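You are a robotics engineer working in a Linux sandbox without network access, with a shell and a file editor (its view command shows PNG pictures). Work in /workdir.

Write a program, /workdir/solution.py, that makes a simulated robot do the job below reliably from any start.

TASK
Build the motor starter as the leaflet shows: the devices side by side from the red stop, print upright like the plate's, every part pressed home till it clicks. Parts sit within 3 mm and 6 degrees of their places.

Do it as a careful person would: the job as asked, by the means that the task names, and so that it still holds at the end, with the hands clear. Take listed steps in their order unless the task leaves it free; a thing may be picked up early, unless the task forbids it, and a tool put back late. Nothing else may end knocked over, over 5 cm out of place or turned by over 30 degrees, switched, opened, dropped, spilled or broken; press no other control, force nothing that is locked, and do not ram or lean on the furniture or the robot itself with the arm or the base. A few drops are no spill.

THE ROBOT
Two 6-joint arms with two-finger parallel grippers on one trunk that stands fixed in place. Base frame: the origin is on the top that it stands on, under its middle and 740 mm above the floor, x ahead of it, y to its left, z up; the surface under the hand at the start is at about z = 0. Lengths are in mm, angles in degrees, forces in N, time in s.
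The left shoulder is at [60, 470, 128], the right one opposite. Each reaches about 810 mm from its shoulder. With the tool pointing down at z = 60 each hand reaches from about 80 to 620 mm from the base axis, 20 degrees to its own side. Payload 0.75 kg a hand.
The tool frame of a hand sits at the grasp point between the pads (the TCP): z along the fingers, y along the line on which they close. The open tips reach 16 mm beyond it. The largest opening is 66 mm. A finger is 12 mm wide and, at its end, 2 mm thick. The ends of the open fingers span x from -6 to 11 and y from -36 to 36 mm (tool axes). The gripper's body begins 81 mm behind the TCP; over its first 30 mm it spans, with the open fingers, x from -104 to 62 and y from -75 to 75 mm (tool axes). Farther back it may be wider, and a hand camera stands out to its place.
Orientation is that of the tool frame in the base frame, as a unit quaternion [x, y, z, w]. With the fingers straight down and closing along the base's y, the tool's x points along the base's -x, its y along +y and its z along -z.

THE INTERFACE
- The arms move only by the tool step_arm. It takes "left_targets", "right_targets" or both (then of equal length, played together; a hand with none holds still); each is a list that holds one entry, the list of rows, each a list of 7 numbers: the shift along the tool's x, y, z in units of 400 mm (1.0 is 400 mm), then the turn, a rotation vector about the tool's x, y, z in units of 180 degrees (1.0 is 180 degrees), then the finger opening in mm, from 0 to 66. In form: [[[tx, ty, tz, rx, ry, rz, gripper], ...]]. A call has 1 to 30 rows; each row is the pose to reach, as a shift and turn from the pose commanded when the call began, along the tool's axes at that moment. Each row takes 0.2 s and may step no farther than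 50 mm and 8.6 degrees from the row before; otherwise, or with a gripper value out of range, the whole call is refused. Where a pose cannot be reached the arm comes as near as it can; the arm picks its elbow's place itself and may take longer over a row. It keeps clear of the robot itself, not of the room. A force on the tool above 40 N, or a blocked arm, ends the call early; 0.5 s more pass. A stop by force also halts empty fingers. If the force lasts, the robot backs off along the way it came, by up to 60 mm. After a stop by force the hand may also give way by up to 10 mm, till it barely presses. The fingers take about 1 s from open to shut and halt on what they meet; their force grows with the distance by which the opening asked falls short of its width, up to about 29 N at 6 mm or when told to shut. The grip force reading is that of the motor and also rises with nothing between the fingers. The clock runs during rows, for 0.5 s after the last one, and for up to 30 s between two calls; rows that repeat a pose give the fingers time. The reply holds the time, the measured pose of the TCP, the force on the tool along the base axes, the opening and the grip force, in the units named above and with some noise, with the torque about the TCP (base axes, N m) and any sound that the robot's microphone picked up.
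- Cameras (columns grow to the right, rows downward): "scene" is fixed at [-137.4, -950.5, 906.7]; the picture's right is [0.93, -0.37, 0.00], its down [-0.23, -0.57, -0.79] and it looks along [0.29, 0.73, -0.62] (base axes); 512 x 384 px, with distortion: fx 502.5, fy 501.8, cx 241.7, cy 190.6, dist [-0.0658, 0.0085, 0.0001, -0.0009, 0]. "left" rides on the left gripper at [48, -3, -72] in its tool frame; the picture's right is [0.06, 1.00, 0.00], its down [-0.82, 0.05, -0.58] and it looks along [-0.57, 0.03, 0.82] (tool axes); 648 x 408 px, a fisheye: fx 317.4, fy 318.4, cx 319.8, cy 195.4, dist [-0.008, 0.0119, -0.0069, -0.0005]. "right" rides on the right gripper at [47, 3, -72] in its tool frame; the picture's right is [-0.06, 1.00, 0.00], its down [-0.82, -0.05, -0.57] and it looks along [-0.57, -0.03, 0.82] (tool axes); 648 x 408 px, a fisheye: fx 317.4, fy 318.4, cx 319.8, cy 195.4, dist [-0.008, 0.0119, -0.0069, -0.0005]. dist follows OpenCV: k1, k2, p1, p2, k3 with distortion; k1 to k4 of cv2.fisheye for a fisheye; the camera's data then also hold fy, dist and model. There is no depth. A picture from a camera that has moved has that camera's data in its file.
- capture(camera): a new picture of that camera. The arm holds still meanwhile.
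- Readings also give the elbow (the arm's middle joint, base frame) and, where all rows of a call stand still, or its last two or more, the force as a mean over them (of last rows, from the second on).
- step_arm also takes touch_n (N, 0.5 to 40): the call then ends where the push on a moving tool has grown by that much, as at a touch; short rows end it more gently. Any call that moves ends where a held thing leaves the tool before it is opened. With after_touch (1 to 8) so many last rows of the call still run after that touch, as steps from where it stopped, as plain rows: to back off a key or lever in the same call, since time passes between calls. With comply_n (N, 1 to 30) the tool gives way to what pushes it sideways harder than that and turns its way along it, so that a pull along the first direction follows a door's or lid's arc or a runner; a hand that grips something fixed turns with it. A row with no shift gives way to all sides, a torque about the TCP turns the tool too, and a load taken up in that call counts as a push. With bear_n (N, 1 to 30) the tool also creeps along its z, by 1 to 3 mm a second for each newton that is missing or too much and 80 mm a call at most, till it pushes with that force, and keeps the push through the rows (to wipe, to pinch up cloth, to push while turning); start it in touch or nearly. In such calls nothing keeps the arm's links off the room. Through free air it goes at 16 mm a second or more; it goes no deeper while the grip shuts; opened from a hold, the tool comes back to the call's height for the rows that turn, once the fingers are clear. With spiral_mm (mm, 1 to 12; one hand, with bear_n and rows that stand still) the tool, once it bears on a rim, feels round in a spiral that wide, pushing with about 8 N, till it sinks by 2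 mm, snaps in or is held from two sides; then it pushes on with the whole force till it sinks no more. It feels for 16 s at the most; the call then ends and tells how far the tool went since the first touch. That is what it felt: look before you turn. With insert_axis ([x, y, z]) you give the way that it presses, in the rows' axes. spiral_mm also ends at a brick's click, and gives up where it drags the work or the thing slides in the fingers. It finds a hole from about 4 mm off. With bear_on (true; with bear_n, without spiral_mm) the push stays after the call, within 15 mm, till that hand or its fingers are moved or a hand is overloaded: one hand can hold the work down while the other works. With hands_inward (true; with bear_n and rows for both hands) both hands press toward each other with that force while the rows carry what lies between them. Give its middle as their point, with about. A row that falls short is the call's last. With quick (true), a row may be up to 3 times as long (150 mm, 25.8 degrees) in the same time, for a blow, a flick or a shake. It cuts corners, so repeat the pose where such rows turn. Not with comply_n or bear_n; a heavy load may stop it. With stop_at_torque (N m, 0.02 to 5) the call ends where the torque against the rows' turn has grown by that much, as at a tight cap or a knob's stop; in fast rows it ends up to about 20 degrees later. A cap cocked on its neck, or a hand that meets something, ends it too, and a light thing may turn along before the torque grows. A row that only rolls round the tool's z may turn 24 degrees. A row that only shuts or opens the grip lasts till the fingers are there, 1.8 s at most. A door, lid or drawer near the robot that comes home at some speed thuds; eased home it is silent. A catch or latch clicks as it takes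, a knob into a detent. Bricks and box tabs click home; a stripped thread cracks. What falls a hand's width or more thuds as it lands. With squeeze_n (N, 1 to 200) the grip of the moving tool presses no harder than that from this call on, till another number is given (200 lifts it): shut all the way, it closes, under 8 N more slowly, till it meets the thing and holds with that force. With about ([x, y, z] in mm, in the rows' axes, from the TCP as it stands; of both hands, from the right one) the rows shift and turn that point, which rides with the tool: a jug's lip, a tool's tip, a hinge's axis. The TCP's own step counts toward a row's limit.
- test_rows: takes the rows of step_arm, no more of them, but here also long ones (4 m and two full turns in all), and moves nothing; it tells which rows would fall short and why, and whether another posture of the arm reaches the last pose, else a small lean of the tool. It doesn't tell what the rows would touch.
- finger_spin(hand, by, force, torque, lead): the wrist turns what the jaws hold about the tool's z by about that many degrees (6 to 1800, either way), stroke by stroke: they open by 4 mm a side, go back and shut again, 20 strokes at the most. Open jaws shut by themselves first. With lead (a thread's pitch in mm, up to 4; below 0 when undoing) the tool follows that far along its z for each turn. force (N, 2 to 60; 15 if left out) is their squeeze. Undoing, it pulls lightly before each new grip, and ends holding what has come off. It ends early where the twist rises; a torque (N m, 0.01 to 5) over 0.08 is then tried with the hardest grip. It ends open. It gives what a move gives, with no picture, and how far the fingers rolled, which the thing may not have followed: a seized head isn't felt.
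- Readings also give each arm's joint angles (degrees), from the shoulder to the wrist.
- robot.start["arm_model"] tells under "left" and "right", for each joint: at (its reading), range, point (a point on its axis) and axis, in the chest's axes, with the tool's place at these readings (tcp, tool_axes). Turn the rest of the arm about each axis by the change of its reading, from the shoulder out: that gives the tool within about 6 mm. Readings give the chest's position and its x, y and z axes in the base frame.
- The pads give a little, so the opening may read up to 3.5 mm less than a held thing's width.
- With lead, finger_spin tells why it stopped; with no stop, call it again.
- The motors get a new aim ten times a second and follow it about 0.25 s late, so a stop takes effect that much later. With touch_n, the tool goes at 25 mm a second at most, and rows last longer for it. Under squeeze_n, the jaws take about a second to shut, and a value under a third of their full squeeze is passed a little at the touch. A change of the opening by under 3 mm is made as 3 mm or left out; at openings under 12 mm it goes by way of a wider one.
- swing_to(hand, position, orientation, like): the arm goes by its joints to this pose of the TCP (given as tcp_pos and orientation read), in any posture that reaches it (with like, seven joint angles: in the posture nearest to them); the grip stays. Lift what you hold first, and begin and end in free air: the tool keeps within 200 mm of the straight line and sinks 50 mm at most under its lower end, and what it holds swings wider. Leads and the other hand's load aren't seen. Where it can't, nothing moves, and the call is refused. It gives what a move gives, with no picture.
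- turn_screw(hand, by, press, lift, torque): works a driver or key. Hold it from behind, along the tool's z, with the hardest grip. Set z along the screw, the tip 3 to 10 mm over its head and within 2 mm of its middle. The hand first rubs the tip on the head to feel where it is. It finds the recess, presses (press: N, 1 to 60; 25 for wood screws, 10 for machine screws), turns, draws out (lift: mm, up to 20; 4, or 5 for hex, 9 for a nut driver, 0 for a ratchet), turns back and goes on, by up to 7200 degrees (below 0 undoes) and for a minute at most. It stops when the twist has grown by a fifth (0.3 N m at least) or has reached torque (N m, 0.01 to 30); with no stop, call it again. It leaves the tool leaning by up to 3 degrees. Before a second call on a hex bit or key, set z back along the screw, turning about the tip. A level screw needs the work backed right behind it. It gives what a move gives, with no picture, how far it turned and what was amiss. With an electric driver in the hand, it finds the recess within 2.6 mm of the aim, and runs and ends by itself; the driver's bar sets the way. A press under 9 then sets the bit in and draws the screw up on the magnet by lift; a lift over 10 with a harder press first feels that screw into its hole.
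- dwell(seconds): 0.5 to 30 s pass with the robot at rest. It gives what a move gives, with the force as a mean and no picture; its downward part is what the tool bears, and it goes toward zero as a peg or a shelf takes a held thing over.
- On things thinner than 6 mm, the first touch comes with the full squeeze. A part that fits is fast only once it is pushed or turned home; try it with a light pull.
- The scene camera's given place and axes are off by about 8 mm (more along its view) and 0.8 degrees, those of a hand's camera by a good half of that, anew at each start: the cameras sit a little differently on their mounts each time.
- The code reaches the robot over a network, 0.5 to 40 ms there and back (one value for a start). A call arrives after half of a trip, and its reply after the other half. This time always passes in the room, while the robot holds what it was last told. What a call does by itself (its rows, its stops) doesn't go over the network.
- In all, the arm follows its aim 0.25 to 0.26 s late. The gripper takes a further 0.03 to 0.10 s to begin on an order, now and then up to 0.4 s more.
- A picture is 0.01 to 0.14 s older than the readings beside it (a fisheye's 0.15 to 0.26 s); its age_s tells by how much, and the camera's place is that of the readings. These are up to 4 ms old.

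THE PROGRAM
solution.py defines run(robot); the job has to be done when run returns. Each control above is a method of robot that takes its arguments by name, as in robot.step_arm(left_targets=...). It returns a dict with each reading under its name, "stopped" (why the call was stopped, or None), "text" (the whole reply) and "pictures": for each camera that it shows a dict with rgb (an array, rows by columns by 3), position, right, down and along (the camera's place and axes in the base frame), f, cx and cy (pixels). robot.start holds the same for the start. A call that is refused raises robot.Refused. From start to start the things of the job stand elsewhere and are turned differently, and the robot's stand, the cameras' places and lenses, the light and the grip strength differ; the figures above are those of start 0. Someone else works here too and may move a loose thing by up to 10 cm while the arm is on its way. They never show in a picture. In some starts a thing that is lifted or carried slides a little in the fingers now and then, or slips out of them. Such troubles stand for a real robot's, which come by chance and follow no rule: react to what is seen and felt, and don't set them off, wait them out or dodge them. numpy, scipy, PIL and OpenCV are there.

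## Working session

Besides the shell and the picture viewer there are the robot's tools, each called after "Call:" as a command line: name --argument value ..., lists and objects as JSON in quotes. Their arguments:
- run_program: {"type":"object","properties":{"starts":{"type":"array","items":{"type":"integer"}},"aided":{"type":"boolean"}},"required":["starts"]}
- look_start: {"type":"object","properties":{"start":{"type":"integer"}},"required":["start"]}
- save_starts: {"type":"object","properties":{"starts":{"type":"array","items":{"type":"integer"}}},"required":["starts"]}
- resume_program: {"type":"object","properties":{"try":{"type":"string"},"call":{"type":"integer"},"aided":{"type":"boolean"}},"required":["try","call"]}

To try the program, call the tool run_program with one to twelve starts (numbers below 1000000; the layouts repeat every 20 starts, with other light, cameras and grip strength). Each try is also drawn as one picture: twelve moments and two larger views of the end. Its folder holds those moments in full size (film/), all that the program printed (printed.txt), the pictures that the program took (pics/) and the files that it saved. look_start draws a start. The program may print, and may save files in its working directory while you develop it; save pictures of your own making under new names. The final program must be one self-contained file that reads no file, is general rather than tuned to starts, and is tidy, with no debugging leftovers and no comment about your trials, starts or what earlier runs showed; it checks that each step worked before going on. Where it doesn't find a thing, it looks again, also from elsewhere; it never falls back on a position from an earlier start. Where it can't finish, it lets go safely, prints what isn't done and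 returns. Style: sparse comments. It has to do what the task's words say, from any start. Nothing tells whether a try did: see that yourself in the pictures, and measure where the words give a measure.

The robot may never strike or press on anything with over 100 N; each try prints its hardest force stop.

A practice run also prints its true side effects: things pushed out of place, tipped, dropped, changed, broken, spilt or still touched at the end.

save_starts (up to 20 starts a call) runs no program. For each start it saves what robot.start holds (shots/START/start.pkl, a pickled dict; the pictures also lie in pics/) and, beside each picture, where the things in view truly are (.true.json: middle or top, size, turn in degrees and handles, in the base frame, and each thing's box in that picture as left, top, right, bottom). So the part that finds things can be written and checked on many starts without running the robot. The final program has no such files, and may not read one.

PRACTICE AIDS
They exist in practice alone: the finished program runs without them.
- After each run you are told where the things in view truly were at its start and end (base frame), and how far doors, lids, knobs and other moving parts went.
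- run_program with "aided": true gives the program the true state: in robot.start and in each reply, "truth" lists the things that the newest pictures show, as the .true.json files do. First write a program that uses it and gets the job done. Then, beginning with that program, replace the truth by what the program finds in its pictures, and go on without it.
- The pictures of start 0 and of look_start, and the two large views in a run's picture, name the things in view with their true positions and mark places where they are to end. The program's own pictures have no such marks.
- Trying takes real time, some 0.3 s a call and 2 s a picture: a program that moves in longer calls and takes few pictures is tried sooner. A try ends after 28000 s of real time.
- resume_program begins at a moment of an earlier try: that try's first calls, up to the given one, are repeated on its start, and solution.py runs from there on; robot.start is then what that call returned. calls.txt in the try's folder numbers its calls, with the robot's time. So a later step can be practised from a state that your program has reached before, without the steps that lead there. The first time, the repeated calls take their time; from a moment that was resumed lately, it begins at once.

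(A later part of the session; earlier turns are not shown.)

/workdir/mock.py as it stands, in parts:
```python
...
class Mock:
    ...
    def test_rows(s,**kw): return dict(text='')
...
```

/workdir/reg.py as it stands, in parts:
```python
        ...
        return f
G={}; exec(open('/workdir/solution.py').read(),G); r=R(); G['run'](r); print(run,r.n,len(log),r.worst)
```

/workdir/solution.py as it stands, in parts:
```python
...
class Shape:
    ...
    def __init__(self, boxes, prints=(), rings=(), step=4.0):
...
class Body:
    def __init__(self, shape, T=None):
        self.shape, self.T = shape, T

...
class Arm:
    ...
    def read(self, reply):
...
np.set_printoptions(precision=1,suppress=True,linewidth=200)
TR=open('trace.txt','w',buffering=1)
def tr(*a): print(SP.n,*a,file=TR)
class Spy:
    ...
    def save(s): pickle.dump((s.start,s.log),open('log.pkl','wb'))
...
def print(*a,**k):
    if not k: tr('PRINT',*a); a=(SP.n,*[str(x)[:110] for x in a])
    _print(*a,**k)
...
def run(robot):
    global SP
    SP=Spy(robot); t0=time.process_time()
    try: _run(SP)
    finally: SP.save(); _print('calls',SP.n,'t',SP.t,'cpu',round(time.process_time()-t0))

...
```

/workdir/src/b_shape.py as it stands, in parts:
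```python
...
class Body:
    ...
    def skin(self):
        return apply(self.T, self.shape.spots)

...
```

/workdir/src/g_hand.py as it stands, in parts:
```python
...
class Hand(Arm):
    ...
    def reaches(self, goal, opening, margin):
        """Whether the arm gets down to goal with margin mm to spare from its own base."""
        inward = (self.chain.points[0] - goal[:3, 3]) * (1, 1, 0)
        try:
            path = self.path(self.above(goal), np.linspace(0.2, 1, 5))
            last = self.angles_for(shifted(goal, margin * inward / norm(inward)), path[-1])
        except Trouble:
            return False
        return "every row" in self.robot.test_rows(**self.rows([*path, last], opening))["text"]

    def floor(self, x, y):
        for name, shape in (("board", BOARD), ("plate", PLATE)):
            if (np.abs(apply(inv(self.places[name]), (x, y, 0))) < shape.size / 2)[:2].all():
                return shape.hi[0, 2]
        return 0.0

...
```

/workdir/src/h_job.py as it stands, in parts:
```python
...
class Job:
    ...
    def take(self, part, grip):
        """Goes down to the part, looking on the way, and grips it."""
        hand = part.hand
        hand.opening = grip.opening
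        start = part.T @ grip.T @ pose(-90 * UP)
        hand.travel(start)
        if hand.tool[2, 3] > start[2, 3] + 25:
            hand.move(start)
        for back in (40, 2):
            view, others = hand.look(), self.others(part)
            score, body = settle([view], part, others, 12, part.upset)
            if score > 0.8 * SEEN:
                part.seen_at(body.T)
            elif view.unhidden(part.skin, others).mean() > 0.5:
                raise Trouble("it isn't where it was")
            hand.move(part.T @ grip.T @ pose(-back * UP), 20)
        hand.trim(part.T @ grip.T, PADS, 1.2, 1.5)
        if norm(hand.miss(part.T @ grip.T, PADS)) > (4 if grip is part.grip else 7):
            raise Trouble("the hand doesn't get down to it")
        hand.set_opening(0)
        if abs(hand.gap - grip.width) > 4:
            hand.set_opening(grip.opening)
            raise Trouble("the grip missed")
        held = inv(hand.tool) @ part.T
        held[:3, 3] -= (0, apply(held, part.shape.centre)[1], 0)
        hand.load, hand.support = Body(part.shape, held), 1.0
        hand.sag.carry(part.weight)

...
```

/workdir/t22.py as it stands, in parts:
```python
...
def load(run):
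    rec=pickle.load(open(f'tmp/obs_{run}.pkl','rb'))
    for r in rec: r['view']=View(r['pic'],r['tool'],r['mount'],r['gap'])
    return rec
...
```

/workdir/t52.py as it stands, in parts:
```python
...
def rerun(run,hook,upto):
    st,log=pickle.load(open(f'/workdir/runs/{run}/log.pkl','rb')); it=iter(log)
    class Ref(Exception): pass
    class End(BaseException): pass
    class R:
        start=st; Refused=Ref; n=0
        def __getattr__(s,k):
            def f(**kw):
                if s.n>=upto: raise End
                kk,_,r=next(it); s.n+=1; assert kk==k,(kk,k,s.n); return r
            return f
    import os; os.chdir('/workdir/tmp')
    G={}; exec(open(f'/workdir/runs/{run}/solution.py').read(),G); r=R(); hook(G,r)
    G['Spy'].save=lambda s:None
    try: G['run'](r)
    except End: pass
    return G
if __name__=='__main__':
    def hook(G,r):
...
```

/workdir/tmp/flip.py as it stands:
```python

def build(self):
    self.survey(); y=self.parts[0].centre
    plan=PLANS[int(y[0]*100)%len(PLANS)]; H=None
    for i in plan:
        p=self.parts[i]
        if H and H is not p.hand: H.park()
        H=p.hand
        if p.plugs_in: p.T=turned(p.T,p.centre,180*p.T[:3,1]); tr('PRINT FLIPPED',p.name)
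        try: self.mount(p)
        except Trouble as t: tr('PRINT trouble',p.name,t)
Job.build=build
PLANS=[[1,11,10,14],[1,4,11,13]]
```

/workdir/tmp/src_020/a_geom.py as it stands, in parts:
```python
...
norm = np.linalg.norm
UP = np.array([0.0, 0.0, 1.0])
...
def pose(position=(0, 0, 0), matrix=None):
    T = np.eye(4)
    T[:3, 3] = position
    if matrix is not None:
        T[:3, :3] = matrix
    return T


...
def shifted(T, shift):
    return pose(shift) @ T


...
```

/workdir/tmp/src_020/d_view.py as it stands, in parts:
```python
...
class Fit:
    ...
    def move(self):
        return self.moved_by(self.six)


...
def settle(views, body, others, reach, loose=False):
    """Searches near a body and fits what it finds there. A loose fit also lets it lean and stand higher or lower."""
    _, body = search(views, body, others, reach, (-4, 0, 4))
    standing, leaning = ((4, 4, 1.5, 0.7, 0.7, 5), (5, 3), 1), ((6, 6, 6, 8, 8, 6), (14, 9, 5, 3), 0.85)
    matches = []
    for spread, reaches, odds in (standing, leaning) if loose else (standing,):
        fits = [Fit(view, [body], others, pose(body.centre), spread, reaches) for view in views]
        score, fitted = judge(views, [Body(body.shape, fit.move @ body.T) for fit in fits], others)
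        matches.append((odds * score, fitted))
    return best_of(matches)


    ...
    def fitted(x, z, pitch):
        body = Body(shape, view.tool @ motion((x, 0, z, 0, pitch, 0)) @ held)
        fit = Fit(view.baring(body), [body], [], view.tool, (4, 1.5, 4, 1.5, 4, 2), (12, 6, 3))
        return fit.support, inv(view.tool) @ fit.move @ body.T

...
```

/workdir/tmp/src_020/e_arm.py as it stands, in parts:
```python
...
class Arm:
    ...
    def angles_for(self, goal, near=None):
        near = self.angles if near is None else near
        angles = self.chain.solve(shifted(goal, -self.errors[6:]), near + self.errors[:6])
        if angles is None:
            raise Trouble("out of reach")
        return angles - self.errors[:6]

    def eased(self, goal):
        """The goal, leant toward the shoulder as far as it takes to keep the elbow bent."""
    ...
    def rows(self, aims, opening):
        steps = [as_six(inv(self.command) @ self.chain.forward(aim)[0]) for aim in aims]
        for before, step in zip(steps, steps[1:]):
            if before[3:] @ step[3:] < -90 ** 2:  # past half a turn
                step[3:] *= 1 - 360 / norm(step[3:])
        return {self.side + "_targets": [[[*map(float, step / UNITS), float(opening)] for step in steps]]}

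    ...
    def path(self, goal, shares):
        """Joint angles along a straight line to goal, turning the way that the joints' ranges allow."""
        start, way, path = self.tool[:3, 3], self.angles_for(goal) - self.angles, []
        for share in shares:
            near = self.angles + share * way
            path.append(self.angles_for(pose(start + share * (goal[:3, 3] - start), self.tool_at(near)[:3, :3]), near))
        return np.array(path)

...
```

Call:
run_program --starts '[9,10,11,12]' --aided true

```text
start 9: the program ran to its end; ended at 787 s after 374 calls; force stops 1, the hardest at 40 N; side effects: none; picture: runs/024_start9/film.png
truly, at the start (base frame, mm): circuit breaker middle [211.0, 346.0, 44.0], turned -82.0 degrees; fuse holder middle [217.0, 272.0, 43.0], turned -89.0 degrees; rail contactor middle [223.0, 201.0, 42.0], turned -83.0 degrees; blue timer middle [340.0, 369.0, 42.0], turned -87.0 degrees; relay socket middle [345.0, 307.0, 27.0], turned -80.0 degrees; grey terminal middle [230.0, -255.0, 31.0], turned -87.0 degrees; grey terminal middle [230.0, -307.0, 31.0], turned -94.0 degrees; grey terminal middle [230.0, -359.0, 31.0], turned -88.0 degrees; blue terminal middle [230.0, -413.0, 31.0], turned -92.0 degrees; earth terminal middle [315.0, -255.0, 31.0], turned -85.0 degrees; end stop middle [315.0, -310.0, 27.0], turned -87.0 degrees; fuse carrier middle [315.0, -370.0, 19.0], turned -86.0 degrees; auxiliary block middle [351.0, 225.0, 20.0], turned -81.0 degrees; orange relay middle [398.0, -285.0, 25.0], turned -86.0 degrees; yellow marker middle [398.0, -370.0, 19.0], turned -86.0 degrees; mounting plate middle [270.0, -25.0, 24.0], turned -90.0 degrees
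truly, at the end (base frame, mm): circuit breaker middle [211.0, 346.0, 44.0], turned -82.0 degrees; fuse holder middle [270.0, 33.0, 48.0], turned -90.0 degrees; rail contactor middle [223.0, 201.0, 42.0], turned -83.0 degrees; blue timer middle [340.0, 369.0, 42.0], turned -87.0 degrees; relay socket middle [345.0, 307.0, 27.0], turned -80.0 degrees; grey terminal middle [230.0, -255.0, 31.0], turned -87.0 degrees; grey terminal middle [230.0, -307.0, 31.0], turned -94.0 degrees; grey terminal middle [230.0, -359.0, 31.0], turned -88.0 degrees; blue terminal middle [230.0, -413.0, 31.0], turned -92.0 degrees; earth terminal middle [315.0, -255.0, 31.0], turned -85.0 degrees; end stop middle [270.0, -138.0, 32.0], turned -90.0 degrees; fuse carrier middle [270.0, 34.0, 89.0], turned -90.0 degrees; auxiliary block middle [351.0, 225.0, 20.0], turned -81.0 degrees; orange relay middle [398.0, -285.0, 25.0], turned -86.0 degrees; yellow marker middle [270.0, -138.0, 57.0], turned -90.0 degrees; terminal kit board middle [310.0, -335.0, 4.0], turned -90.0 degrees
82 fuse carrier: out of reach
98 fuse carrier: out of reach
114 fuse carrier: out of reach
217 fuse carrier: stopped in row 6 (right hand): the force on the tool passed its limit at 40 N (the readings are 
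340 marker: out of reach
374 Not done: circuit breaker, contactor, timer, relay socket, grey terminal, grey terminal, grey terminal, blue t
calls 374 t 787.4 cpu 71

start 10: the program ran to its end; ended at 791 s after 392 calls; force stops 1, the hardest at 49 N; side effects: none; picture: runs/024_start10/film.png
truly, at the start (base frame, mm): circuit breaker middle [237.0, 359.0, 44.0], turned -84.0 degrees; fuse holder middle [242.0, 284.0, 43.0], turned -91.0 degrees; rail contactor middle [246.0, 213.0, 42.0], turned -85.0 degrees; blue timer middle [366.0, 379.0, 42.0], turned -89.0 degrees; relay socket middle [370.0, 317.0, 27.0], turned -82.0 degrees; grey terminal middle [230.0, -255.0, 31.0], turned -87.0 degrees; grey terminal middle [230.0, -307.0, 31.0], turned -94.0 degrees; grey terminal middle [230.0, -359.0, 31.0], turned -88.0 degrees; blue terminal middle [230.0, -413.0, 31.0], turned -92.0 degrees; earth terminal middle [315.0, -255.0, 31.0], turned -85.0 degrees; end stop middle [315.0, -310.0, 27.0], turned -87.0 degrees; fuse carrier middle [315.0, -370.0, 19.0], turned -86.0 degrees; auxiliary block middle [375.0, 235.0, 20.0], turned -83.0 degrees; orange relay middle [398.0, -285.0, 25.0], turned -86.0 degrees; yellow marker middle [398.0, -370.0, 19.0], turned -86.0 degrees; mounting plate middle [270.0, -25.0, 24.0], turned -90.0 degrees
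truly, at the end (base frame, mm): circuit breaker middle [237.0, 359.0, 44.0], turned -84.0 degrees; fuse holder middle [270.0, 26.0, 49.0], turned -90.0 degrees; rail contactor middle [246.0, 213.0, 42.0], turned -85.0 degrees; blue timer middle [366.0, 379.0, 42.0], turned -89.0 degrees; relay socket middle [370.0, 317.0, 27.0], turned -82.0 degrees; grey terminal middle [230.0, -255.0, 31.0], turned -87.0 degrees; grey terminal middle [230.0, -307.0, 31.0], turned -94.0 degrees; grey terminal middle [230.0, -359.0, 31.0], turned -88.0 degrees; blue terminal middle [230.0, -413.0, 31.0], turned -92.0 degrees; earth terminal middle [315.0, -255.0, 31.0], turned -85.0 degrees; end stop middle [270.0, -139.0, 32.0], turned -90.0 degrees; fuse carrier middle [355.0, -335.0, 14.0], turned -52.0 degrees; auxiliary block middle [375.0, 235.0, 20.0], turned -83.0 degrees; orange relay middle [398.0, -285.0, 25.0], turned -86.0 degrees; yellow marker middle [270.0, -139.0, 57.0], turned -91.0 degrees; switchgear kit board middle [309.0, 293.0, 4.0], turned -87.0 degrees
67 fuse carrier: stopped in row 15 (right hand): the held thing left the tool; the commanded pose is now the meas
88 fuse carrier: the grip missed
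138 fuse carrier: it doesn't click
142 fuse carrier: the plate doesn't show
165 fuse carrier: the plate doesn't show
192 fuse carrier: the plate doesn't show
216 fuse carrier: out of reach
244 fuse carrier: the plate doesn't show
259 end stop: it isn't where it was
324 marker: it isn't where it was
392 Not done: circuit breaker, contactor, timer, relay socket, grey terminal, grey terminal, grey terminal, blue t
calls 392 t 791.2 cpu 107

start 11: the program ran to its end; ended at 645 s after 323 calls; force stops 1, the hardest at 40 N; side effects: none; picture: runs/024_start11/film.png
truly, at the start (base frame, mm): circuit breaker middle [228.0, 336.0, 44.0], turned -88.0 degrees; fuse holder middle [226.0, 261.0, 43.0], turned -95.0 degrees; rail contactor middle [225.0, 190.0, 42.0], turned -89.0 degrees; blue timer middle [358.0, 345.0, 42.0], turned -93.0 degrees; relay socket middle [357.0, 283.0, 27.0], turned -86.0 degrees; grey terminal middle [223.0, -257.0, 31.0], turned -91.0 degrees; grey terminal middle [220.0, -309.0, 31.0], turned -98.0 degrees; grey terminal middle [216.0, -360.0, 31.0], turned -92.0 degrees; blue terminal middle [212.0, -414.0, 31.0], turned -96.0 degrees; earth terminal middle [308.0, -263.0, 31.0], turned -89.0 degrees; end stop middle [304.0, -317.0, 27.0], turned -91.0 degrees; fuse carrier middle [300.0, -377.0, 19.0], turned -90.0 degrees; auxiliary block middle [355.0, 201.0, 20.0], turned -87.0 degrees; orange relay middle [389.0, -298.0, 25.0], turned -90.0 degrees; yellow marker middle [383.0, -383.0, 19.0], turned -90.0 degrees; mounting plate middle [270.0, -25.0, 24.0], turned -90.0 degrees
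truly, at the end (base frame, mm): circuit breaker middle [228.0, 336.0, 44.0], turned -88.0 degrees; fuse holder middle [270.0, 33.0, 48.0], turned -90.0 degrees; rail contactor middle [225.0, 190.0, 42.0], turned -89.0 degrees; blue timer middle [358.0, 345.0, 42.0], turned -93.0 degrees; relay socket middle [270.0, -56.0, 32.0], turned -90.0 degrees; grey terminal middle [223.0, -257.0, 31.0], turned -91.0 degrees; grey terminal middle [220.0, -309.0, 31.0], turned -98.0 degrees; grey terminal middle [216.0, -360.0, 31.0], turned -92.0 degrees; blue terminal middle [212.0, -414.0, 31.0], turned -96.0 degrees; earth terminal middle [308.0, -263.0, 31.0], turned -89.0 degrees; end stop middle [304.0, -317.0, 27.0], turned -91.0 degrees; fuse carrier middle [270.0, 33.0, 89.0], turned -90.0 degrees; auxiliary block middle [355.0, 201.0, 20.0], turned -87.0 degrees; orange relay middle [270.0, -56.0, 63.0], turned 90.0 degrees; yellow marker middle [383.0, -383.0, 19.0], turned -90.0 degrees; switchgear kit board middle [294.0, 265.0, 4.0], turned -91.0 degrees
179 fuse carrier: it doesn't click
196 fuse carrier: stopped in row 5 (right hand): the force on the tool passed its limit at 40 N (the readings are 
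287 relay: out of reach
323 Not done: circuit breaker, contactor, timer, grey terminal, grey terminal, grey terminal, blue terminal, earth
calls 323 t 644.7 cpu 58

start 12: the program ran to its end; ended at 703 s after 364 calls; force stops 0; side effects: none; picture: runs/024_start12/film.png
truly, at the start (base frame, mm): circuit breaker middle [224.0, 362.0, 44.0], turned -82.0 degrees; fuse holder middle [230.0, 287.0, 43.0], turned -89.0 degrees; rail contactor middle [236.0, 216.0, 42.0], turned -83.0 degrees; blue timer middle [353.0, 384.0, 42.0], turned -87.0 degrees; relay socket middle [358.0, 322.0, 27.0], turned -80.0 degrees; grey terminal middle [230.0, -245.0, 31.0], turned -88.0 degrees; grey terminal middle [229.0, -297.0, 31.0], turned -95.0 degrees; grey terminal middle [227.0, -349.0, 31.0], turned -89.0 degrees; blue terminal middle [226.0, -403.0, 31.0], turned -93.0 degrees; earth terminal middle [315.0, -247.0, 31.0], turned -86.0 degrees; end stop middle [314.0, -302.0, 27.0], turned -88.0 degrees; fuse carrier middle [312.0, -362.0, 19.0], turned -87.0 degrees; auxiliary block middle [364.0, 241.0, 20.0], turned -81.0 degrees; orange relay middle [397.0, -279.0, 25.0], turned -87.0 degrees; yellow marker middle [395.0, -364.0, 19.0], turned -87.0 degrees; mounting plate middle [270.0, -25.0, 24.0], turned -90.0 degrees
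truly, at the end (base frame, mm): circuit breaker middle [224.0, 362.0, 44.0], turned -82.0 degrees; fuse holder middle [270.0, 33.0, 48.0], turned -90.0 degrees; rail contactor middle [236.0, 216.0, 42.0], turned -83.0 degrees; blue timer middle [353.0, 384.0, 42.0], turned -87.0 degrees; relay socket middle [358.0, 322.0, 27.0], turned -80.0 degrees; grey terminal middle [230.0, -245.0, 31.0], turned -88.0 degrees; grey terminal middle [229.0, -297.0, 31.0], turned -95.0 degrees; grey terminal middle [227.0, -349.0, 31.0], turned -89.0 degrees; blue terminal middle [226.0, -403.0, 31.0], turned -93.0 degrees; earth terminal middle [315.0, -247.0, 31.0], turned -86.0 degrees; end stop middle [270.0, -138.0, 32.0], turned -90.0 degrees; fuse carrier middle [270.0, 33.0, 89.0], turned -90.0 degrees; auxiliary block middle [364.0, 241.0, 20.0], turned -81.0 degrees; orange relay middle [397.0, -279.0, 25.0], turned -87.0 degrees; yellow marker middle [270.0, -138.0, 57.0], turned -90.0 degrees; switchgear kit board middle [298.0, 297.0, 4.0], turned -85.0 degrees
155 fuse carrier: it doesn't click
197 fuse carrier: it doesn't click
265 fuse carrier: it isn't where it was
328 marker: out of reach
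364 Not done: circuit breaker, contactor, timer, relay socket, grey terminal, grey terminal, grey terminal, blue t
calls 364 t 703.2 cpu 66
```

```bash
cd /workdir && for s in 9 10 11 12; do echo == $s; grep -E 'PRINT|PUT|TAKE|DONE|>>|FIND' runs/024_start$s/trace.txt | cut -c1-140 | sed 's/  */ /g'; done | head -230
```

```text
== 9
26 TAKE fuse holder std
48 >> snap None
52 DONE fuse holder [ 0.1 -0.2 1.6 -0.7 0.9 0.1] 0.42 nominal y 33.0 ([270.0, 33.0, 48.0], -90.0, 1) t 133.7
53 PRINT FLIPPED fuse carrier
57 TAKE fuse carrier [ 0. 8.6 1.4 39. -39. 83.7]
65 PUT fuse carrier [ 389.1 -511.1 15. 66.6 73.3 73.3]
81 TAKE fuse carrier [ 0. 7.2 19.6 104.1 -104.1 37.9]
82 PRINT fuse carrier: out of reach
82 FIND fuse carrier [ 400. -510. 15.]
94 TAKE fuse carrier [ 0. 7.2 19.6 104.1 -104.1 37.9]
98 PRINT fuse carrier: out of reach
98 FIND fuse carrier [ 392.4 -513. 15.8]
110 TAKE fuse carrier [ 0. 7.2 19.6 104.1 -104.1 37.9]
114 PRINT fuse carrier: out of reach
114 FIND fuse carrier [ 392.2 -513.4 15.7]
126 TAKE fuse carrier [ 0. 11.2 11. 69.3 -69.3 69.3]
136 PUT fuse carrier [ 309. -357.1 23. 89.9 3.9 3.9]
152 TAKE fuse carrier [ 0. 7.2 19.6 104.1 -104.1 37.9]
160 PUT fuse carrier [ 310.6 -404.1 8. 0. 0. -85. ]
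171 FIND fuse carrier [ 310.6 -404.1 19. ]
180 TAKE fuse carrier std
217 >> None stopped in row 6 (right hand): the force on the tool passed its limit at 40 N (the readings are from after the stop); the com
217 PRINT fuse carrier: stopped in row 6 (right hand): the force on the tool passed its limit at 40 N (the readings are from after the stop)
221 PUT fuse carrier [ 309.9 -368.1 8. -0. -0. -88.9]
235 TAKE fuse carrier [ 0. 8.6 1.4 39. -39. 83.7]
243 PUT fuse carrier [ 407.6 -502.1 15. 85.2 -34.3 -34.3]
257 TAKE fuse carrier [ 0. 7.2 19.6 104.1 -104.1 37.9]
266 PUT fuse carrier [ 310.6 -404.1 8. -0. -0. -88.9]
277 FIND fuse carrier [ 310.6 -404.1 19. ]
286 TAKE fuse carrier std
306 >> snap None
310 DONE fuse carrier [ 0.2 -0. 0.9 -0.5 -1. -0.2] 0.60 nominal y 33.0 ([270.0, 34.0, 89.0], -90.0, 1) t 674.4
311 TAKE end stop std
331 >> snap None
335 DONE end stop [ 0.3 -0. 0.4 -0. 0. 0.7] 0.52 nominal y -138.5 ([270.0, -138.0, 32.0], -90.0, 0) t 714.7
335 PRINT FLIPPED marker
338 TAKE marker [ 0. 8.6 1.6 39. -39. 83.7]
340 PRINT marker: out of reach
340 FIND marker [ 399.2 -366.4 19.5]
349 TAKE marker std
367 >> snap None
371 DONE marker [ 0.7 -0.2 0.1 -0.3 -1.1 0. ] 0.77 nominal y -138.5 ([270.0, -138.0, 57.0], -90.0, 0) t 779.6
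374 PRINT Not done: circuit breaker, contactor, timer, relay socket, grey terminal, grey terminal, grey terminal, blue terminal, earth termi
== 10
26 TAKE fuse holder std
46 >> snap None
50 DONE fuse holder [ 0.2 -0.1 1.4 0.1 1.6 0.1] 0.44 nominal y 33.0 ([270.0, 32.0, 48.0], -90.0, 2) t 131.9
51 PRINT FLIPPED fuse carrier
56 TAKE fuse carrier [ 0. 8.6 1.4 39. -39. 83.7]
64 PUT fuse carrier [ 407.1 -501.6 15. 85.9 -31.7 -31.7]
67 >> thud stopped in row 15 (right hand): the held thing left the tool; the commanded pose is now the measured one
67 PRINT fuse carrier: stopped in row 15 (right hand): the held thing left the tool; the commanded pose is now the measured one
68 FIND fuse carrier [ 397.5 -507.5 114. ]
77 TAKE fuse carrier std
87 >> None stopped in row 1 (right hand): the force on the tool passed its limit at 49 N (the readings are from after the stop); the comm
88 PRINT fuse carrier: the grip missed
89 FIND fuse carrier [ 380.3 -516.6 4. ]
98 TAKE fuse carrier std
138 PRINT fuse carrier: it doesn't click
142 PRINT fuse carrier: the plate doesn't show
145 PUT fuse carrier [ 309.3 -366.9 8. 0.1 0.1 -88.6]
155 TAKE fuse carrier std
165 PRINT fuse carrier: the plate doesn't show
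168 PUT fuse carrier [ 309.3 -366.8 8.1 0.6 0.5 -85.9]
178 TAKE fuse carrier std
192 PRINT fuse carrier: the plate doesn't show
196 PUT fuse carrier [ 309.6 -402.9 8. -0. -0. -89.9]
206 TAKE fuse carrier std
216 PRINT fuse carrier: out of reach
220 PUT fuse carrier [ 309.3 -366.8 8.1 0.4 0.4 -89.4]
230 TAKE fuse carrier std
244 PRINT fuse carrier: the plate doesn't show
244 PRINT trouble fuse carrier the fuse carrier can't be fitted
246 PUT end stop [ 353.9 -330.5 8. -0. -0. -89.7]
257 TAKE end stop std
259 PRINT end stop: it isn't where it was
259 FIND end stop [ 353.9 -330.5 26. ]
268 TAKE end stop std
287 >> snap None
291 DONE end stop [ 0.5 0.1 1.1 0.3 -0.1 -0.2] 0.50 nominal y -138.5 ([270.0, -139.0, 32.0], -90.0, 0) t 573.5
291 PRINT FLIPPED marker
294 TAKE marker [ 0. 8.6 1.6 39. -39. 83.7]
305 PUT marker [ 406.8 -393.5 22. 85.9 -31.5 -31.5]
319 TAKE marker [ 0. 7.2 19.7 104.1 -104.1 37.9]
324 PRINT marker: it isn't where it was
325 FIND marker [ 402.9 -399.2 23.2]
336 TAKE marker [ 0. 7.2 19.7 104.1 -104.1 37.9]
346 PUT marker [ 353.9 -330.5 8. 0. -0. -129.1]
357 FIND marker [ 353.9 -330.5 19.1]
366 TAKE marker std
386 >> snap None
390 DONE marker [ 0.6 -0.2 0.6 -0.4 -1.5 -0.8] 0.74 nominal y -138.5 ([270.0, -139.0, 57.0], -91.0, 0) t 785.6
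392 PRINT Not done: circuit breaker, contactor, timer, relay socket, grey terminal, grey terminal, grey terminal, blue terminal, earth termi
== 11
26 TAKE fuse holder std
49 >> snap None
53 DONE fuse holder [ 0. 0.2 1.3 -0.6 1.7 0. ] 0.44 nominal y 33.0 ([271.0, 32.0, 48.0], -90.0, 2) t 137.5
54 TAKE relay socket std
75 >> snap None
79 DONE relay socket [ 1.8 -0.2 0.7 -0.3 0.3 -0. ] 0.49 nominal y -54.5 ([270.0, -56.0, 32.0], -90.0, 0) t 180.9
81 PRINT FLIPPED fuse carrier
84 TAKE fuse carrier [ 0. 8.6 1.4 39. -39. 83.7]
91 PUT fuse carrier [ 392.3 -502.2 15. 85. 35. 35. ]
104 TAKE fuse carrier [ 0. 7.2 19.6 104.1 -104.1 37.9]
111 PUT fuse carrier [ 293.8 -411.7 8. -0. -0. -90.3]
122 FIND fuse carrier [ 293.8 -411.7 19. ]
131 TAKE fuse carrier std
179 PRINT fuse carrier: it doesn't click
196 >> None stopped in row 5 (right hand): the force on the tool passed its limit at 40 N (the readings are from after the stop); the com
196 PRINT fuse carrier: stopped in row 5 (right hand): the force on the tool passed its limit at 40 N (the readings are from after the stop)
200 PUT fuse carrier [ 296.1 -375.8 8. -0. -0. -89.8]
212 TAKE fuse carrier [ 0. 8.6 1.4 39. -39. 83.7]
220 PUT fuse carrier [ 392.2 -502.3 15. 84.9 35.4 35.4]
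233 TAKE fuse carrier [ 0. 7.2 19.6 104.1 -104.1 37.9]
240 PUT fuse carrier [ 293.8 -411.7 8. 0. 0. -89.8]
251 FIND fuse carrier [ 293.8 -411.7 19. ]
260 TAKE fuse carrier std
279 >> snap None
283 DONE fuse carrier [ 0.6 0.1 1. -0.3 -0.4 -0. ] 0.62 nominal y 33.0 ([270.0, 33.0, 89.0], -90.0, 0) t 557.9
283 PRINT FLIPPED relay
286 TAKE relay [ 0. 8.6 9.8 39. -39. 83.7]
287 PRINT relay: out of reach
287 FIND relay [ 389.6 -295.9 25.9]
297 TAKE relay std
317 >> snap None
321 DONE relay [ 0.8 -0.6 0.5 -0.1 -0.9 -0.2] 0.87 nominal y -54.5 ([270.0, -56.0, 63.0], 90.0, 1) t 638.7
323 PRINT Not done: circuit breaker, contactor, timer, grey terminal, grey terminal, grey terminal, blue terminal, earth terminal, end stop,
== 12
26 TAKE fuse holder std
46 >> snap None
50 DONE fuse holder [-0.1 0.5 1.3 0.3 1.2 0.1] 0.43 nominal y 33.0 ([270.0, 32.0, 48.0], -90.0, 1) t 131.9
51 PRINT FLIPPED fuse carrier
54 TAKE fuse carrier [ 0. 8.6 1.4 39. -39. 83.7]
61 PUT fuse carrier [ 391.9 -502.5 15. 84.4 36.8 36.8]
74 TAKE fuse carrier [ 0. 7.2 19.6 104.1 -104.1 37.9]
82 PUT fuse carrier [ 298.3 -400.5 8. -0. 0. -87.9]
93 FIND fuse carrier [ 298.3 -400.5 19. ]
102 TAKE fuse carrier std
155 PRINT fuse carrier: it doesn't click
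197 PRINT fuse carrier: it doesn't click
201 PUT fuse carrier [ 299.2 -364.5 8. -0. 0. -90.1]
213 TAKE fuse carrier [ 0. 8.6 1.4 39. -39. 83.7]
220 PUT fuse carrier [ 392.2 -502.2 15. 85. 35.1 35.1]
233 TAKE fuse carrier [ 0. 7.2 19.6 104.1 -104.1 37.9]
241 PUT fuse carrier [ 298.3 -400.5 8. 0. -0. -90.1]
252 FIND fuse carrier [ 298.3 -400.5 19. ]
261 TAKE fuse carrier std
265 PRINT fuse carrier: it isn't where it was
266 FIND fuse carrier [ 297.6 -398.3 20.1]
275 TAKE fuse carrier std
295 >> snap None
299 DONE fuse carrier [ 1. 0.1 0.8 -0.3 -0.3 -0. ] 0.66 nominal y 33.0 ([270.0, 33.0, 89.0], -90.0, 0) t 587.1
300 TAKE end stop std
319 >> snap None
323 DONE end stop [0.4 0.2 0.1 0.2 0.1 0.1] 0.54 nominal y -138.5 ([270.0, -138.0, 32.0], -90.0, 0) t 624.7
323 PRINT FLIPPED marker
326 TAKE marker [ 0. 8.6 1.6 39. -39. 83.7]
328 PRINT marker: out of reach
328 FIND marker [ 389.3 -366.4 19.1]
337 TAKE marker std
357 >> snap None
361 DONE marker [ 0.4 -0. -0.3 -0.4 -1.1 0.3] 0.74 nominal y -138.5 ([270.0, -138.0, 57.0], -90.0, 0) t 695.7
364 PRINT Not done: circuit breaker, contactor, timer, relay socket, grey terminal, grey terminal, grey terminal, blue terminal, earth termi
```

```bash
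cd /workdir && cat > rp2.py <<'E'
import sys,pickle,numpy as np,traceback
run=sys.argv[1]; stop=int(sys.argv[2])
st,log=pickle.load(open(f'/workdir/runs/{run}/log.pkl','rb')); it=iter(log)
class Ref(Exception): pass
class End(BaseException): pass
class R:
    start=st; Refused=Ref; n=0
    def __getattr__(s,k):
        def f(**kw):
            if s.n>=stop: raise End
            kk,kw0,r=next(it); s.n+=1; assert kk==k,(kk,k,s.n)
            return r
        return f
src=open(sys.argv[3] if len(sys.argv)>3 else '/workdir/solution.py').read().replace("open('trace.txt'","open('/workdir/tmp/trace.txt'").replace("SP.save();","")
G={}; exec(src,G); r=R()
T=G['Trouble']
def init(self,*a):
    Exception.__init__(self,*a)
    if r.n>=stop-1 and 'reach' in a[0]:
        fr=sys._getframe(1); print(r.n,[f.name+':'+str(f.lineno) for f in traceback.extract_stack()[-7:-1]])
        if 'goal' in fr.f_locals: print('   goal',G['as_six'](fr.f_locals['goal']),'near',fr.f_locals['near'], 'now',fr.f_locals['self'].angles)
T.__init__=init
def go():
    try: G['run'](r)
    except End as e: return e
if __name__=='__main__': go()
E
cp solution.py tmp/sol_024.py; (python3 rp2.py 024_start9 83 & python3 rp2.py 024_start12 329 & wait) 2>&1 | cut -c1-220 | tail -20; sed -n '/^68 FIND/,/^101/p' runs/024_start10/trace.txt | cut -c1-200 | head -24; python3 -c "
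import pickle
st,log=pickle.load(open('runs/024_start9/log.pkl','rb')); print(st['arm_model']['right']['range'])"
```

```text
82 ['fetch:1193', 'g:1397', 'take:1136', 'move:714', 'path:706', 'angles_for:657']
   goal [ 477.2 -502.6   80.1  160.9    7.7  -75. ] near [ -1.5  41.8  56.1  -7.6 120.2 167.9] now [ -1.5  41.8  56.1  -7.6 120.2 167.9]
82 fuse carrier: out of reach
calls 84 t 203.8 cpu 26
155 fuse carrier: it doesn't click
197 fuse carrier: it doesn't click
265 fuse carrier: it isn't where it was
328 ['fetch:1193', 'g:1397', 'take:1136', 'move:714', 'path:706', 'angles_for:657']
   goal [ 466.7 -362.7   86.4  162.1    3.8  -75.6] near [  11.4   40.5   54.1    8.1  119.5 -171.2] now [  11.4   40.5   54.1    8.1  119.5 -171.2]
328 marker: out of reach
calls 330 t 639.8 cpu 56
68 FIND fuse carrier [ 397.5 -507.5  114. ]
72  match 100 0.58 (array([ 378.7, -517.2,    5.1]), array([ 7.6, -7.5, 51.8])) ([381.0, -514.0, 6.0], 51.0, 90)
76  match 0 0.74 (array([ 377.4, -515.5,    4.6]), array([-1.9, -9.8, 52.3])) ([381.0, -514.0, 6.0], 51.0, 90)
76  seen fuse carrier 0.81 [ 377.4 -515.5    4.6] [  11.7   -2.2 -127.2] ([381.0, -514.0, 6.0], 51.0, 90)
77 TAKE fuse carrier std
79  seen fuse carrier 0.54 [ 379.4 -516.3    5.5] [  11.8   -2.1 -127.7] ([381.0, -514.0, 6.0], 51.0, 90)
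81  seen fuse carrier 0.46 [ 380.3 -516.6    4. ] [  11.7   -1.5 -126.1] ([381.0, -514.0, 6.0], 51.0, 90)
87    >> None stopped in row 1 (right hand): the force on the tool passed its limit at 49 N (the readings are from after the stop); the commanded pose is now the measured one
88 PRINT fuse carrier: the grip missed
89 FIND fuse carrier [ 380.3 -516.6    4. ]
93  match 100 0.66 (array([ 373.1, -511.2,    4.8]), array([ -2. , -10.1,  53. ])) ([377.0, -510.0, 6.0], -169.0, 90)
97  match 0 0.72 (array([ 375.1, -512.1,    6.3]), array([ 6.3, -9.3, 52.3])) ([377.0, -510.0, 6.0], -169.0, 90)
97  seen fuse carrier 0.81 [ 375.1 -512.1    6.3] [  11.1    7.5 -127.1] ([377.0, -510.0, 6.0], -169.0, 90)
98 TAKE fuse carrier std
100  seen fuse carrier 0.54 [ 375.2 -510.9    6.6] [  11.4    7.6 -127.1] ([377.0, -510.0, 6.0], -169.0, 90)
102  seen fuse carrier 0.40 [ 375.5 -511.5    5.9] [  11.5    8.3 -124. ] ([377.0, -510.0, 6.0], -169.0, 90)
109   obs [-9.7 -2.1 36.7 -1.  -3.1 -0.8] held [-0.6 -0.4 -3.2 -1.5 -5.2 -0.9] 0.49 plate [ 1.9  0.2  0.7  0.3  0.6 -0.1] 0.45 ([268.0, 46.0, 128.0], -82.0, 99)
111   obs [-2.   1.6 14.4 -0.9 -0.2 -0.2] held [ 0.1 -0.7 -2.6 -2.1 -6.3 -0.6] 0.48 plate [-1.7 -1.6 -1.   0.  -0.   0.1] 0.04 ([272.0, 38.0, 105.0], -67.0, 95)
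117    bear 6.0 [266.  36.  77.] [-0.37, -0.8, 1.36]
118   obs [-0.7 -0.2 -1.5 -0.6 -2.1 -0.8] held [ 0.  -0.1 -2.9 -0.8 -6.6 -1.3] 0.52 plate [-0.3  0.2  0.3  0.3  0.3  0.1] 0.43 ([270.0, 38.0, 90.0], -82.0, 97)
119    bear 12.0 [266.1  36.5  76.6] [-0.81, -3.2, 9.79]
120    bear 18.0 [266.   37.6  75.7] [0.92, 1.74, 15.3]
121    bear 24.0 [266.3  38.5  75.3] [2.18, 4.46, 22.93]
122    bear 29.0 [266.3  37.5  73.9] [-0.08, -2.52, 24.55]
[[-175.0, 175.0], [-104.0, 70.0], [0.0, 0.0], [2.0, 178.0], [-175.0, 175.0], [-105.0, 126.0], [-175.0, 175.0]]
```

```bash
cd /workdir && python3 - <<'E'
s=open('src/d_view.py').read()
s=s.replace('''        matches.append((odds * score, fitted))
''','''        sunk = max(0, body.skin[:, 2].min() - fitted.skin[:, 2].min() - 3)
        matches.append((odds * score / (1 + (sunk / 8) ** 2), fitted))
''')
open('src/d_view.py','w').write(s)
E
./mk.sh src/[a-h]_*.py src/log.py tmp/flip.py; python3 rp2.py 024_start10 76 2>&1 | tail -3; grep -E 'match|seen fuse c' tmp/trace.txt | cut -c1-170
```

```text
67 fuse carrier: stopped in row 15 (right hand): the held thing left the tool; the commanded pose is now the meas
calls 77 t 181.3 cpu 32
14  seen fuse carrier 0.73 [ 315.8 -367.7   20.2] [  0.   -0.  -85.5] ([315.0, -370.0, 19.0], -86.0, 0)
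59  seen fuse carrier 0.61 [ 315.8 -366.1   20.1] [-122.6 -131.7   -0. ] ([315.0, -370.0, 19.0], -86.0, 0)
61  seen fuse carrier 0.49 [ 315.7 -366.7   20.3] [121.9 132.5   0. ] ([315.0, -370.0, 19.0], -86.0, 0)
72  match 100 0.52 (array([ 375.8, -514.3,   11.3]), array([ 0.3, -0.6, 52.2])) ([381.0, -514.0, 6.0], 51.0, 90)
76  match 0 0.81 (array([ 382.1, -512.6,    7.4]), array([ 96. ,  47.4, -95.8])) ([381.0, -514.0, 6.0], 51.0, 90)
76  seen fuse carrier 0.81 [ 382.1 -512.6    7.4] [ 95.9  47.2 -95.9] ([381.0, -514.0, 6.0], 51.0, 90)
```

```bash
cd /workdir && python3 - <<'E'
s=open('src/g_hand.py').read()
old=s[s.index("            last = self.angles_for(shifted(goal, margin"):s.index("    def floor(")]
new='''            ends = [self.angles_for(T, path[-1])
                    for T in (goal @ pose(-50 * UP), shifted(goal, margin * inward / norm(inward)))]
        except Trouble:
            return False
        return "every row" in self.robot.test_rows(**self.rows([*path, *ends], opening))["text"]

'''
s=s.replace(old,new)
open('src/g_hand.py','w').write(s)
s=open('src/h_job.py').read()
s=s.replace("            hand.move(start)\n","            hand.move(hand.eased(start))\n")
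open('src/h_job.py','w').write(s)
E
sed -i 's/^PLANS=.*/PLANS=[[10,14,4,13],[4,13,2,12]]/' tmp/flip.py; ./mk.sh src/[a-h]_*.py src/log.py tmp/flip.py
```

```text
(no output)
```

Call:
run_program --starts '[9,11,12,13]' --aided true

```text
start 9: the program ran to its end; ended at 888 s after 444 calls; force stops 0; side effects: none; picture: runs/025_start9/film.png
truly, at the start (base frame, mm): circuit breaker middle [211.0, 346.0, 44.0], turned -82.0 degrees; fuse holder middle [217.0, 272.0, 43.0], turned -89.0 degrees; rail contactor middle [223.0, 201.0, 42.0], turned -83.0 degrees; blue timer middle [340.0, 369.0, 42.0], turned -87.0 degrees; relay socket middle [345.0, 307.0, 27.0], turned -80.0 degrees; grey terminal middle [230.0, -255.0, 31.0], turned -87.0 degrees; grey terminal middle [230.0, -307.0, 31.0], turned -94.0 degrees; grey terminal middle [230.0, -359.0, 31.0], turned -88.0 degrees; blue terminal middle [230.0, -413.0, 31.0], turned -92.0 degrees; earth terminal middle [315.0, -255.0, 31.0], turned -85.0 degrees; end stop middle [315.0, -310.0, 27.0], turned -87.0 degrees; fuse carrier middle [315.0, -370.0, 19.0], turned -86.0 degrees; auxiliary block middle [351.0, 225.0, 20.0], turned -81.0 degrees; orange relay middle [398.0, -285.0, 25.0], turned -86.0 degrees; yellow marker middle [398.0, -370.0, 19.0], turned -86.0 degrees; mounting plate middle [270.0, -25.0, 24.0], turned -90.0 degrees
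truly, at the end (base frame, mm): circuit breaker middle [211.0, 346.0, 44.0], turned -82.0 degrees; fuse holder middle [217.0, 272.0, 43.0], turned -89.0 degrees; rail contactor middle [270.0, 1.0, 47.0], turned -90.0 degrees; blue timer middle [340.0, 369.0, 42.0], turned -87.0 degrees; relay socket middle [270.0, -54.0, 32.0], turned -90.0 degrees; grey terminal middle [230.0, -255.0, 31.0], turned -87.0 degrees; grey terminal middle [230.0, -307.0, 31.0], turned -94.0 degrees; grey terminal middle [230.0, -359.0, 31.0], turned -88.0 degrees; blue terminal middle [230.0, -413.0, 31.0], turned -92.0 degrees; earth terminal middle [315.0, -255.0, 31.0], turned -85.0 degrees; end stop middle [315.0, -310.0, 27.0], turned -87.0 degrees; fuse carrier middle [315.0, -370.0, 19.0], turned -86.0 degrees; auxiliary block middle [270.0, 1.0, 90.0], turned 90.0 degrees; orange relay middle [270.0, -54.0, 63.0], turned 90.0 degrees; yellow marker middle [398.0, -370.0, 19.0], turned -86.0 degrees; terminal kit board middle [310.0, -335.0, 4.0], turned -90.0 degrees
195 relay: it can't be got into the right grip
273 contactor: it doesn't click
444 Not done: circuit breaker, fuse holder, timer, grey terminal, grey terminal, grey terminal, blue terminal, ear
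calls 444 t 888.1 cpu 84

start 11: the program ran to its end; ended at 1560 s after 471 calls; force stops 0; side effects: none; picture: runs/025_start11/film.png
truly, at the start (base frame, mm): circuit breaker middle [228.0, 336.0, 44.0], turned -88.0 degrees; fuse holder middle [226.0, 261.0, 43.0], turned -95.0 degrees; rail contactor middle [225.0, 190.0, 42.0], turned -89.0 degrees; blue timer middle [358.0, 345.0, 42.0], turned -93.0 degrees; relay socket middle [357.0, 283.0, 27.0], turned -86.0 degrees; grey terminal middle [223.0, -257.0, 31.0], turned -91.0 degrees; grey terminal middle [220.0, -309.0, 31.0], turned -98.0 degrees; grey terminal middle [216.0, -360.0, 31.0], turned -92.0 degrees; blue terminal middle [212.0, -414.0, 31.0], turned -96.0 degrees; earth terminal middle [308.0, -263.0, 31.0], turned -89.0 degrees; end stop middle [304.0, -317.0, 27.0], turned -91.0 degrees; fuse carrier middle [300.0, -377.0, 19.0], turned -90.0 degrees; auxiliary block middle [355.0, 201.0, 20.0], turned -87.0 degrees; orange relay middle [389.0, -298.0, 25.0], turned -90.0 degrees; yellow marker middle [383.0, -383.0, 19.0], turned -90.0 degrees; mounting plate middle [270.0, -25.0, 24.0], turned -90.0 degrees
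truly, at the end (base frame, mm): circuit breaker middle [228.0, 336.0, 44.0], turned -88.0 degrees; fuse holder middle [226.0, 261.0, 43.0], turned -95.0 degrees; rail contactor middle [225.0, 190.0, 42.0], turned -89.0 degrees; blue timer middle [358.0, 345.0, 42.0], turned -93.0 degrees; relay socket middle [270.0, -55.0, 32.0], turned -90.0 degrees; grey terminal middle [223.0, -257.0, 31.0], turned -91.0 degrees; grey terminal middle [220.0, -309.0, 31.0], turned -98.0 degrees; grey terminal middle [216.0, -360.0, 31.0], turned -92.0 degrees; blue terminal middle [212.0, -414.0, 31.0], turned -96.0 degrees; earth terminal middle [308.0, -263.0, 31.0], turned -89.0 degrees; end stop middle [270.0, -138.0, 32.0], turned -90.0 degrees; fuse carrier middle [300.0, -377.0, 19.0], turned -90.0 degrees; auxiliary block middle [355.0, 201.0, 20.0], turned -87.0 degrees; orange relay middle [270.0, -55.0, 63.0], turned -90.0 degrees; yellow marker middle [348.0, -340.0, 12.0], turned 44.0 degrees; switchgear kit board middle [294.0, 265.0, 4.0], turned -91.0 degrees
78 marker: it isn't where it was
134 marker: not found
158 marker: not found
182 marker: not found
212 marker: not found
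240 marker: not found
266 marker: not found
292 marker: not found
471 Not done: circuit breaker, fuse holder, contactor, timer, grey terminal, grey terminal, grey terminal, blue te
calls 471 t 1560.1 cpu 686

start 12: the program ran to its end; ended at 530 s after 213 calls; force stops 4, the hardest at 49 N; side effects: none; picture: runs/025_start12/film.png
truly, at the start (base frame, mm): circuit breaker middle [224.0, 362.0, 44.0], turned -82.0 degrees; fuse holder middle [230.0, 287.0, 43.0], turned -89.0 degrees; rail contactor middle [236.0, 216.0, 42.0], turned -83.0 degrees; blue timer middle [353.0, 384.0, 42.0], turned -87.0 degrees; relay socket middle [358.0, 322.0, 27.0], turned -80.0 degrees; grey terminal middle [230.0, -245.0, 31.0], turned -88.0 degrees; grey terminal middle [229.0, -297.0, 31.0], turned -95.0 degrees; grey terminal middle [227.0, -349.0, 31.0], turned -89.0 degrees; blue terminal middle [226.0, -403.0, 31.0], turned -93.0 degrees; earth terminal middle [315.0, -247.0, 31.0], turned -86.0 degrees; end stop middle [314.0, -302.0, 27.0], turned -88.0 degrees; fuse carrier middle [312.0, -362.0, 19.0], turned -87.0 degrees; auxiliary block middle [364.0, 241.0, 20.0], turned -81.0 degrees; orange relay middle [397.0, -279.0, 25.0], turned -87.0 degrees; yellow marker middle [395.0, -364.0, 19.0], turned -87.0 degrees; mounting plate middle [270.0, -25.0, 24.0], turned -90.0 degrees
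truly, at the end (base frame, mm): circuit breaker middle [224.0, 362.0, 44.0], turned -82.0 degrees; fuse holder middle [230.0, 287.0, 43.0], turned -89.0 degrees; rail contactor middle [236.0, 216.0, 42.0], turned -83.0 degrees; blue timer middle [353.0, 384.0, 42.0], turned -87.0 degrees; relay socket middle [358.0, 322.0, 27.0], turned -80.0 degrees; grey terminal middle [230.0, -245.0, 31.0], turned -88.0 degrees; grey terminal middle [229.0, -297.0, 31.0], turned -95.0 degrees; grey terminal middle [227.0, -349.0, 31.0], turned -89.0 degrees; blue terminal middle [226.0, -403.0, 31.0], turned -93.0 degrees; earth terminal middle [315.0, -247.0, 31.0], turned -86.0 degrees; end stop middle [270.0, -138.0, 32.0], turned -90.0 degrees; fuse carrier middle [312.0, -362.0, 19.0], turned -87.0 degrees; auxiliary block middle [364.0, 241.0, 20.0], turned -81.0 degrees; orange relay middle [397.0, -279.0, 25.0], turned -87.0 degrees; yellow marker middle [270.0, -138.0, 57.0], turned -91.0 degrees; switchgear kit board middle [298.0, 297.0, 4.0], turned -85.0 degrees
79 marker: it isn't where it was
144 marker: not found
184 marker: it doesn't click
203 relay socket: row 1 steps farther than a row can; nothing moved
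204 relay socket: row 1 steps farther than a row can; nothing moved
205 relay socket: row 1 steps farther than a row can; nothing moved
206 relay socket: row 1 steps farther than a row can; nothing moved
207 relay socket: row 1 steps farther than a row can; nothing moved
208 relay socket: row 1 steps farther than a row can; nothing moved
209 relay socket: row 1 steps farther than a row can; nothing moved
210 relay socket: row 1 steps farther than a row can; nothing moved
211 Stopping: row 1 steps farther than a row can; nothing moved
212 The left hand can't be cleared: row 1 steps farther than a row can; nothing moved
213 Not done: circuit breaker, fuse holder, contactor, timer, relay socket, grey terminal, grey terminal, grey ter
calls 213 t 530.4 cpu 156

start 13: the program ran to its end; ended at 271 s after 115 calls; force stops 0; side effects: none; picture: runs/025_start13/film.png
truly, at the start (base frame, mm): circuit breaker middle [214.0, 363.0, 44.0], turned -84.0 degrees; fuse holder middle [218.0, 288.0, 43.0], turned -91.0 degrees; rail contactor middle [222.0, 217.0, 42.0], turned -85.0 degrees; blue timer middle [343.0, 383.0, 42.0], turned -89.0 degrees; relay socket middle [346.0, 321.0, 27.0], turned -82.0 degrees; grey terminal middle [204.0, -249.0, 31.0], turned -86.0 degrees; grey terminal middle [205.0, -301.0, 31.0], turned -93.0 degrees; grey terminal middle [206.0, -353.0, 31.0], turned -87.0 degrees; blue terminal middle [207.0, -407.0, 31.0], turned -91.0 degrees; earth terminal middle [289.0, -247.0, 31.0], turned -84.0 degrees; end stop middle [290.0, -302.0, 27.0], turned -86.0 degrees; fuse carrier middle [291.0, -362.0, 19.0], turned -85.0 degrees; auxiliary block middle [351.0, 239.0, 20.0], turned -83.0 degrees; orange relay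 middle [373.0, -276.0, 25.0], turned -85.0 degrees; yellow marker middle [374.0, -361.0, 19.0], turned -85.0 degrees; mounting plate middle [270.0, -25.0, 24.0], turned -90.0 degrees
truly, at the end (base frame, mm): circuit breaker middle [214.0, 363.0, 44.0], turned -84.0 degrees; fuse holder middle [218.0, 288.0, 43.0], turned -91.0 degrees; rail contactor middle [222.0, 217.0, 42.0], turned -85.0 degrees; blue timer middle [343.0, 383.0, 42.0], turned -89.0 degrees; relay socket middle [270.0, -56.0, 32.0], turned -90.0 degrees; grey terminal middle [204.0, -249.0, 31.0], turned -86.0 degrees; grey terminal middle [205.0, -301.0, 31.0], turned -93.0 degrees; grey terminal middle [206.0, -353.0, 31.0], turned -87.0 degrees; blue terminal middle [207.0, -407.0, 31.0], turned -91.0 degrees; earth terminal middle [289.0, -247.0, 31.0], turned -84.0 degrees; end stop middle [290.0, -302.0, 27.0], turned -86.0 degrees; fuse carrier middle [291.0, -362.0, 19.0], turned -85.0 degrees; auxiliary block middle [351.0, 239.0, 20.0], turned -83.0 degrees; orange relay middle [376.0, -289.0, 25.0], turned 94.0 degrees; yellow marker middle [374.0, -361.0, 19.0], turned -85.0 degrees; terminal kit board middle [286.0, -327.0, 4.0], turned -89.0 degrees
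114 relay: out of reach
114 relay: not found
114 relay: not found
114 relay: not found
114 relay: not found
114 relay: not found
114 relay: not found
114 relay: not found
114 Stopping: out of reach
115 The right hand can't be cleared: out of reach
115 Not done: circuit breaker, fuse holder, contactor, timer, grey terminal, grey terminal, grey terminal, blue te
calls 115 t 270.7 cpu 36
```

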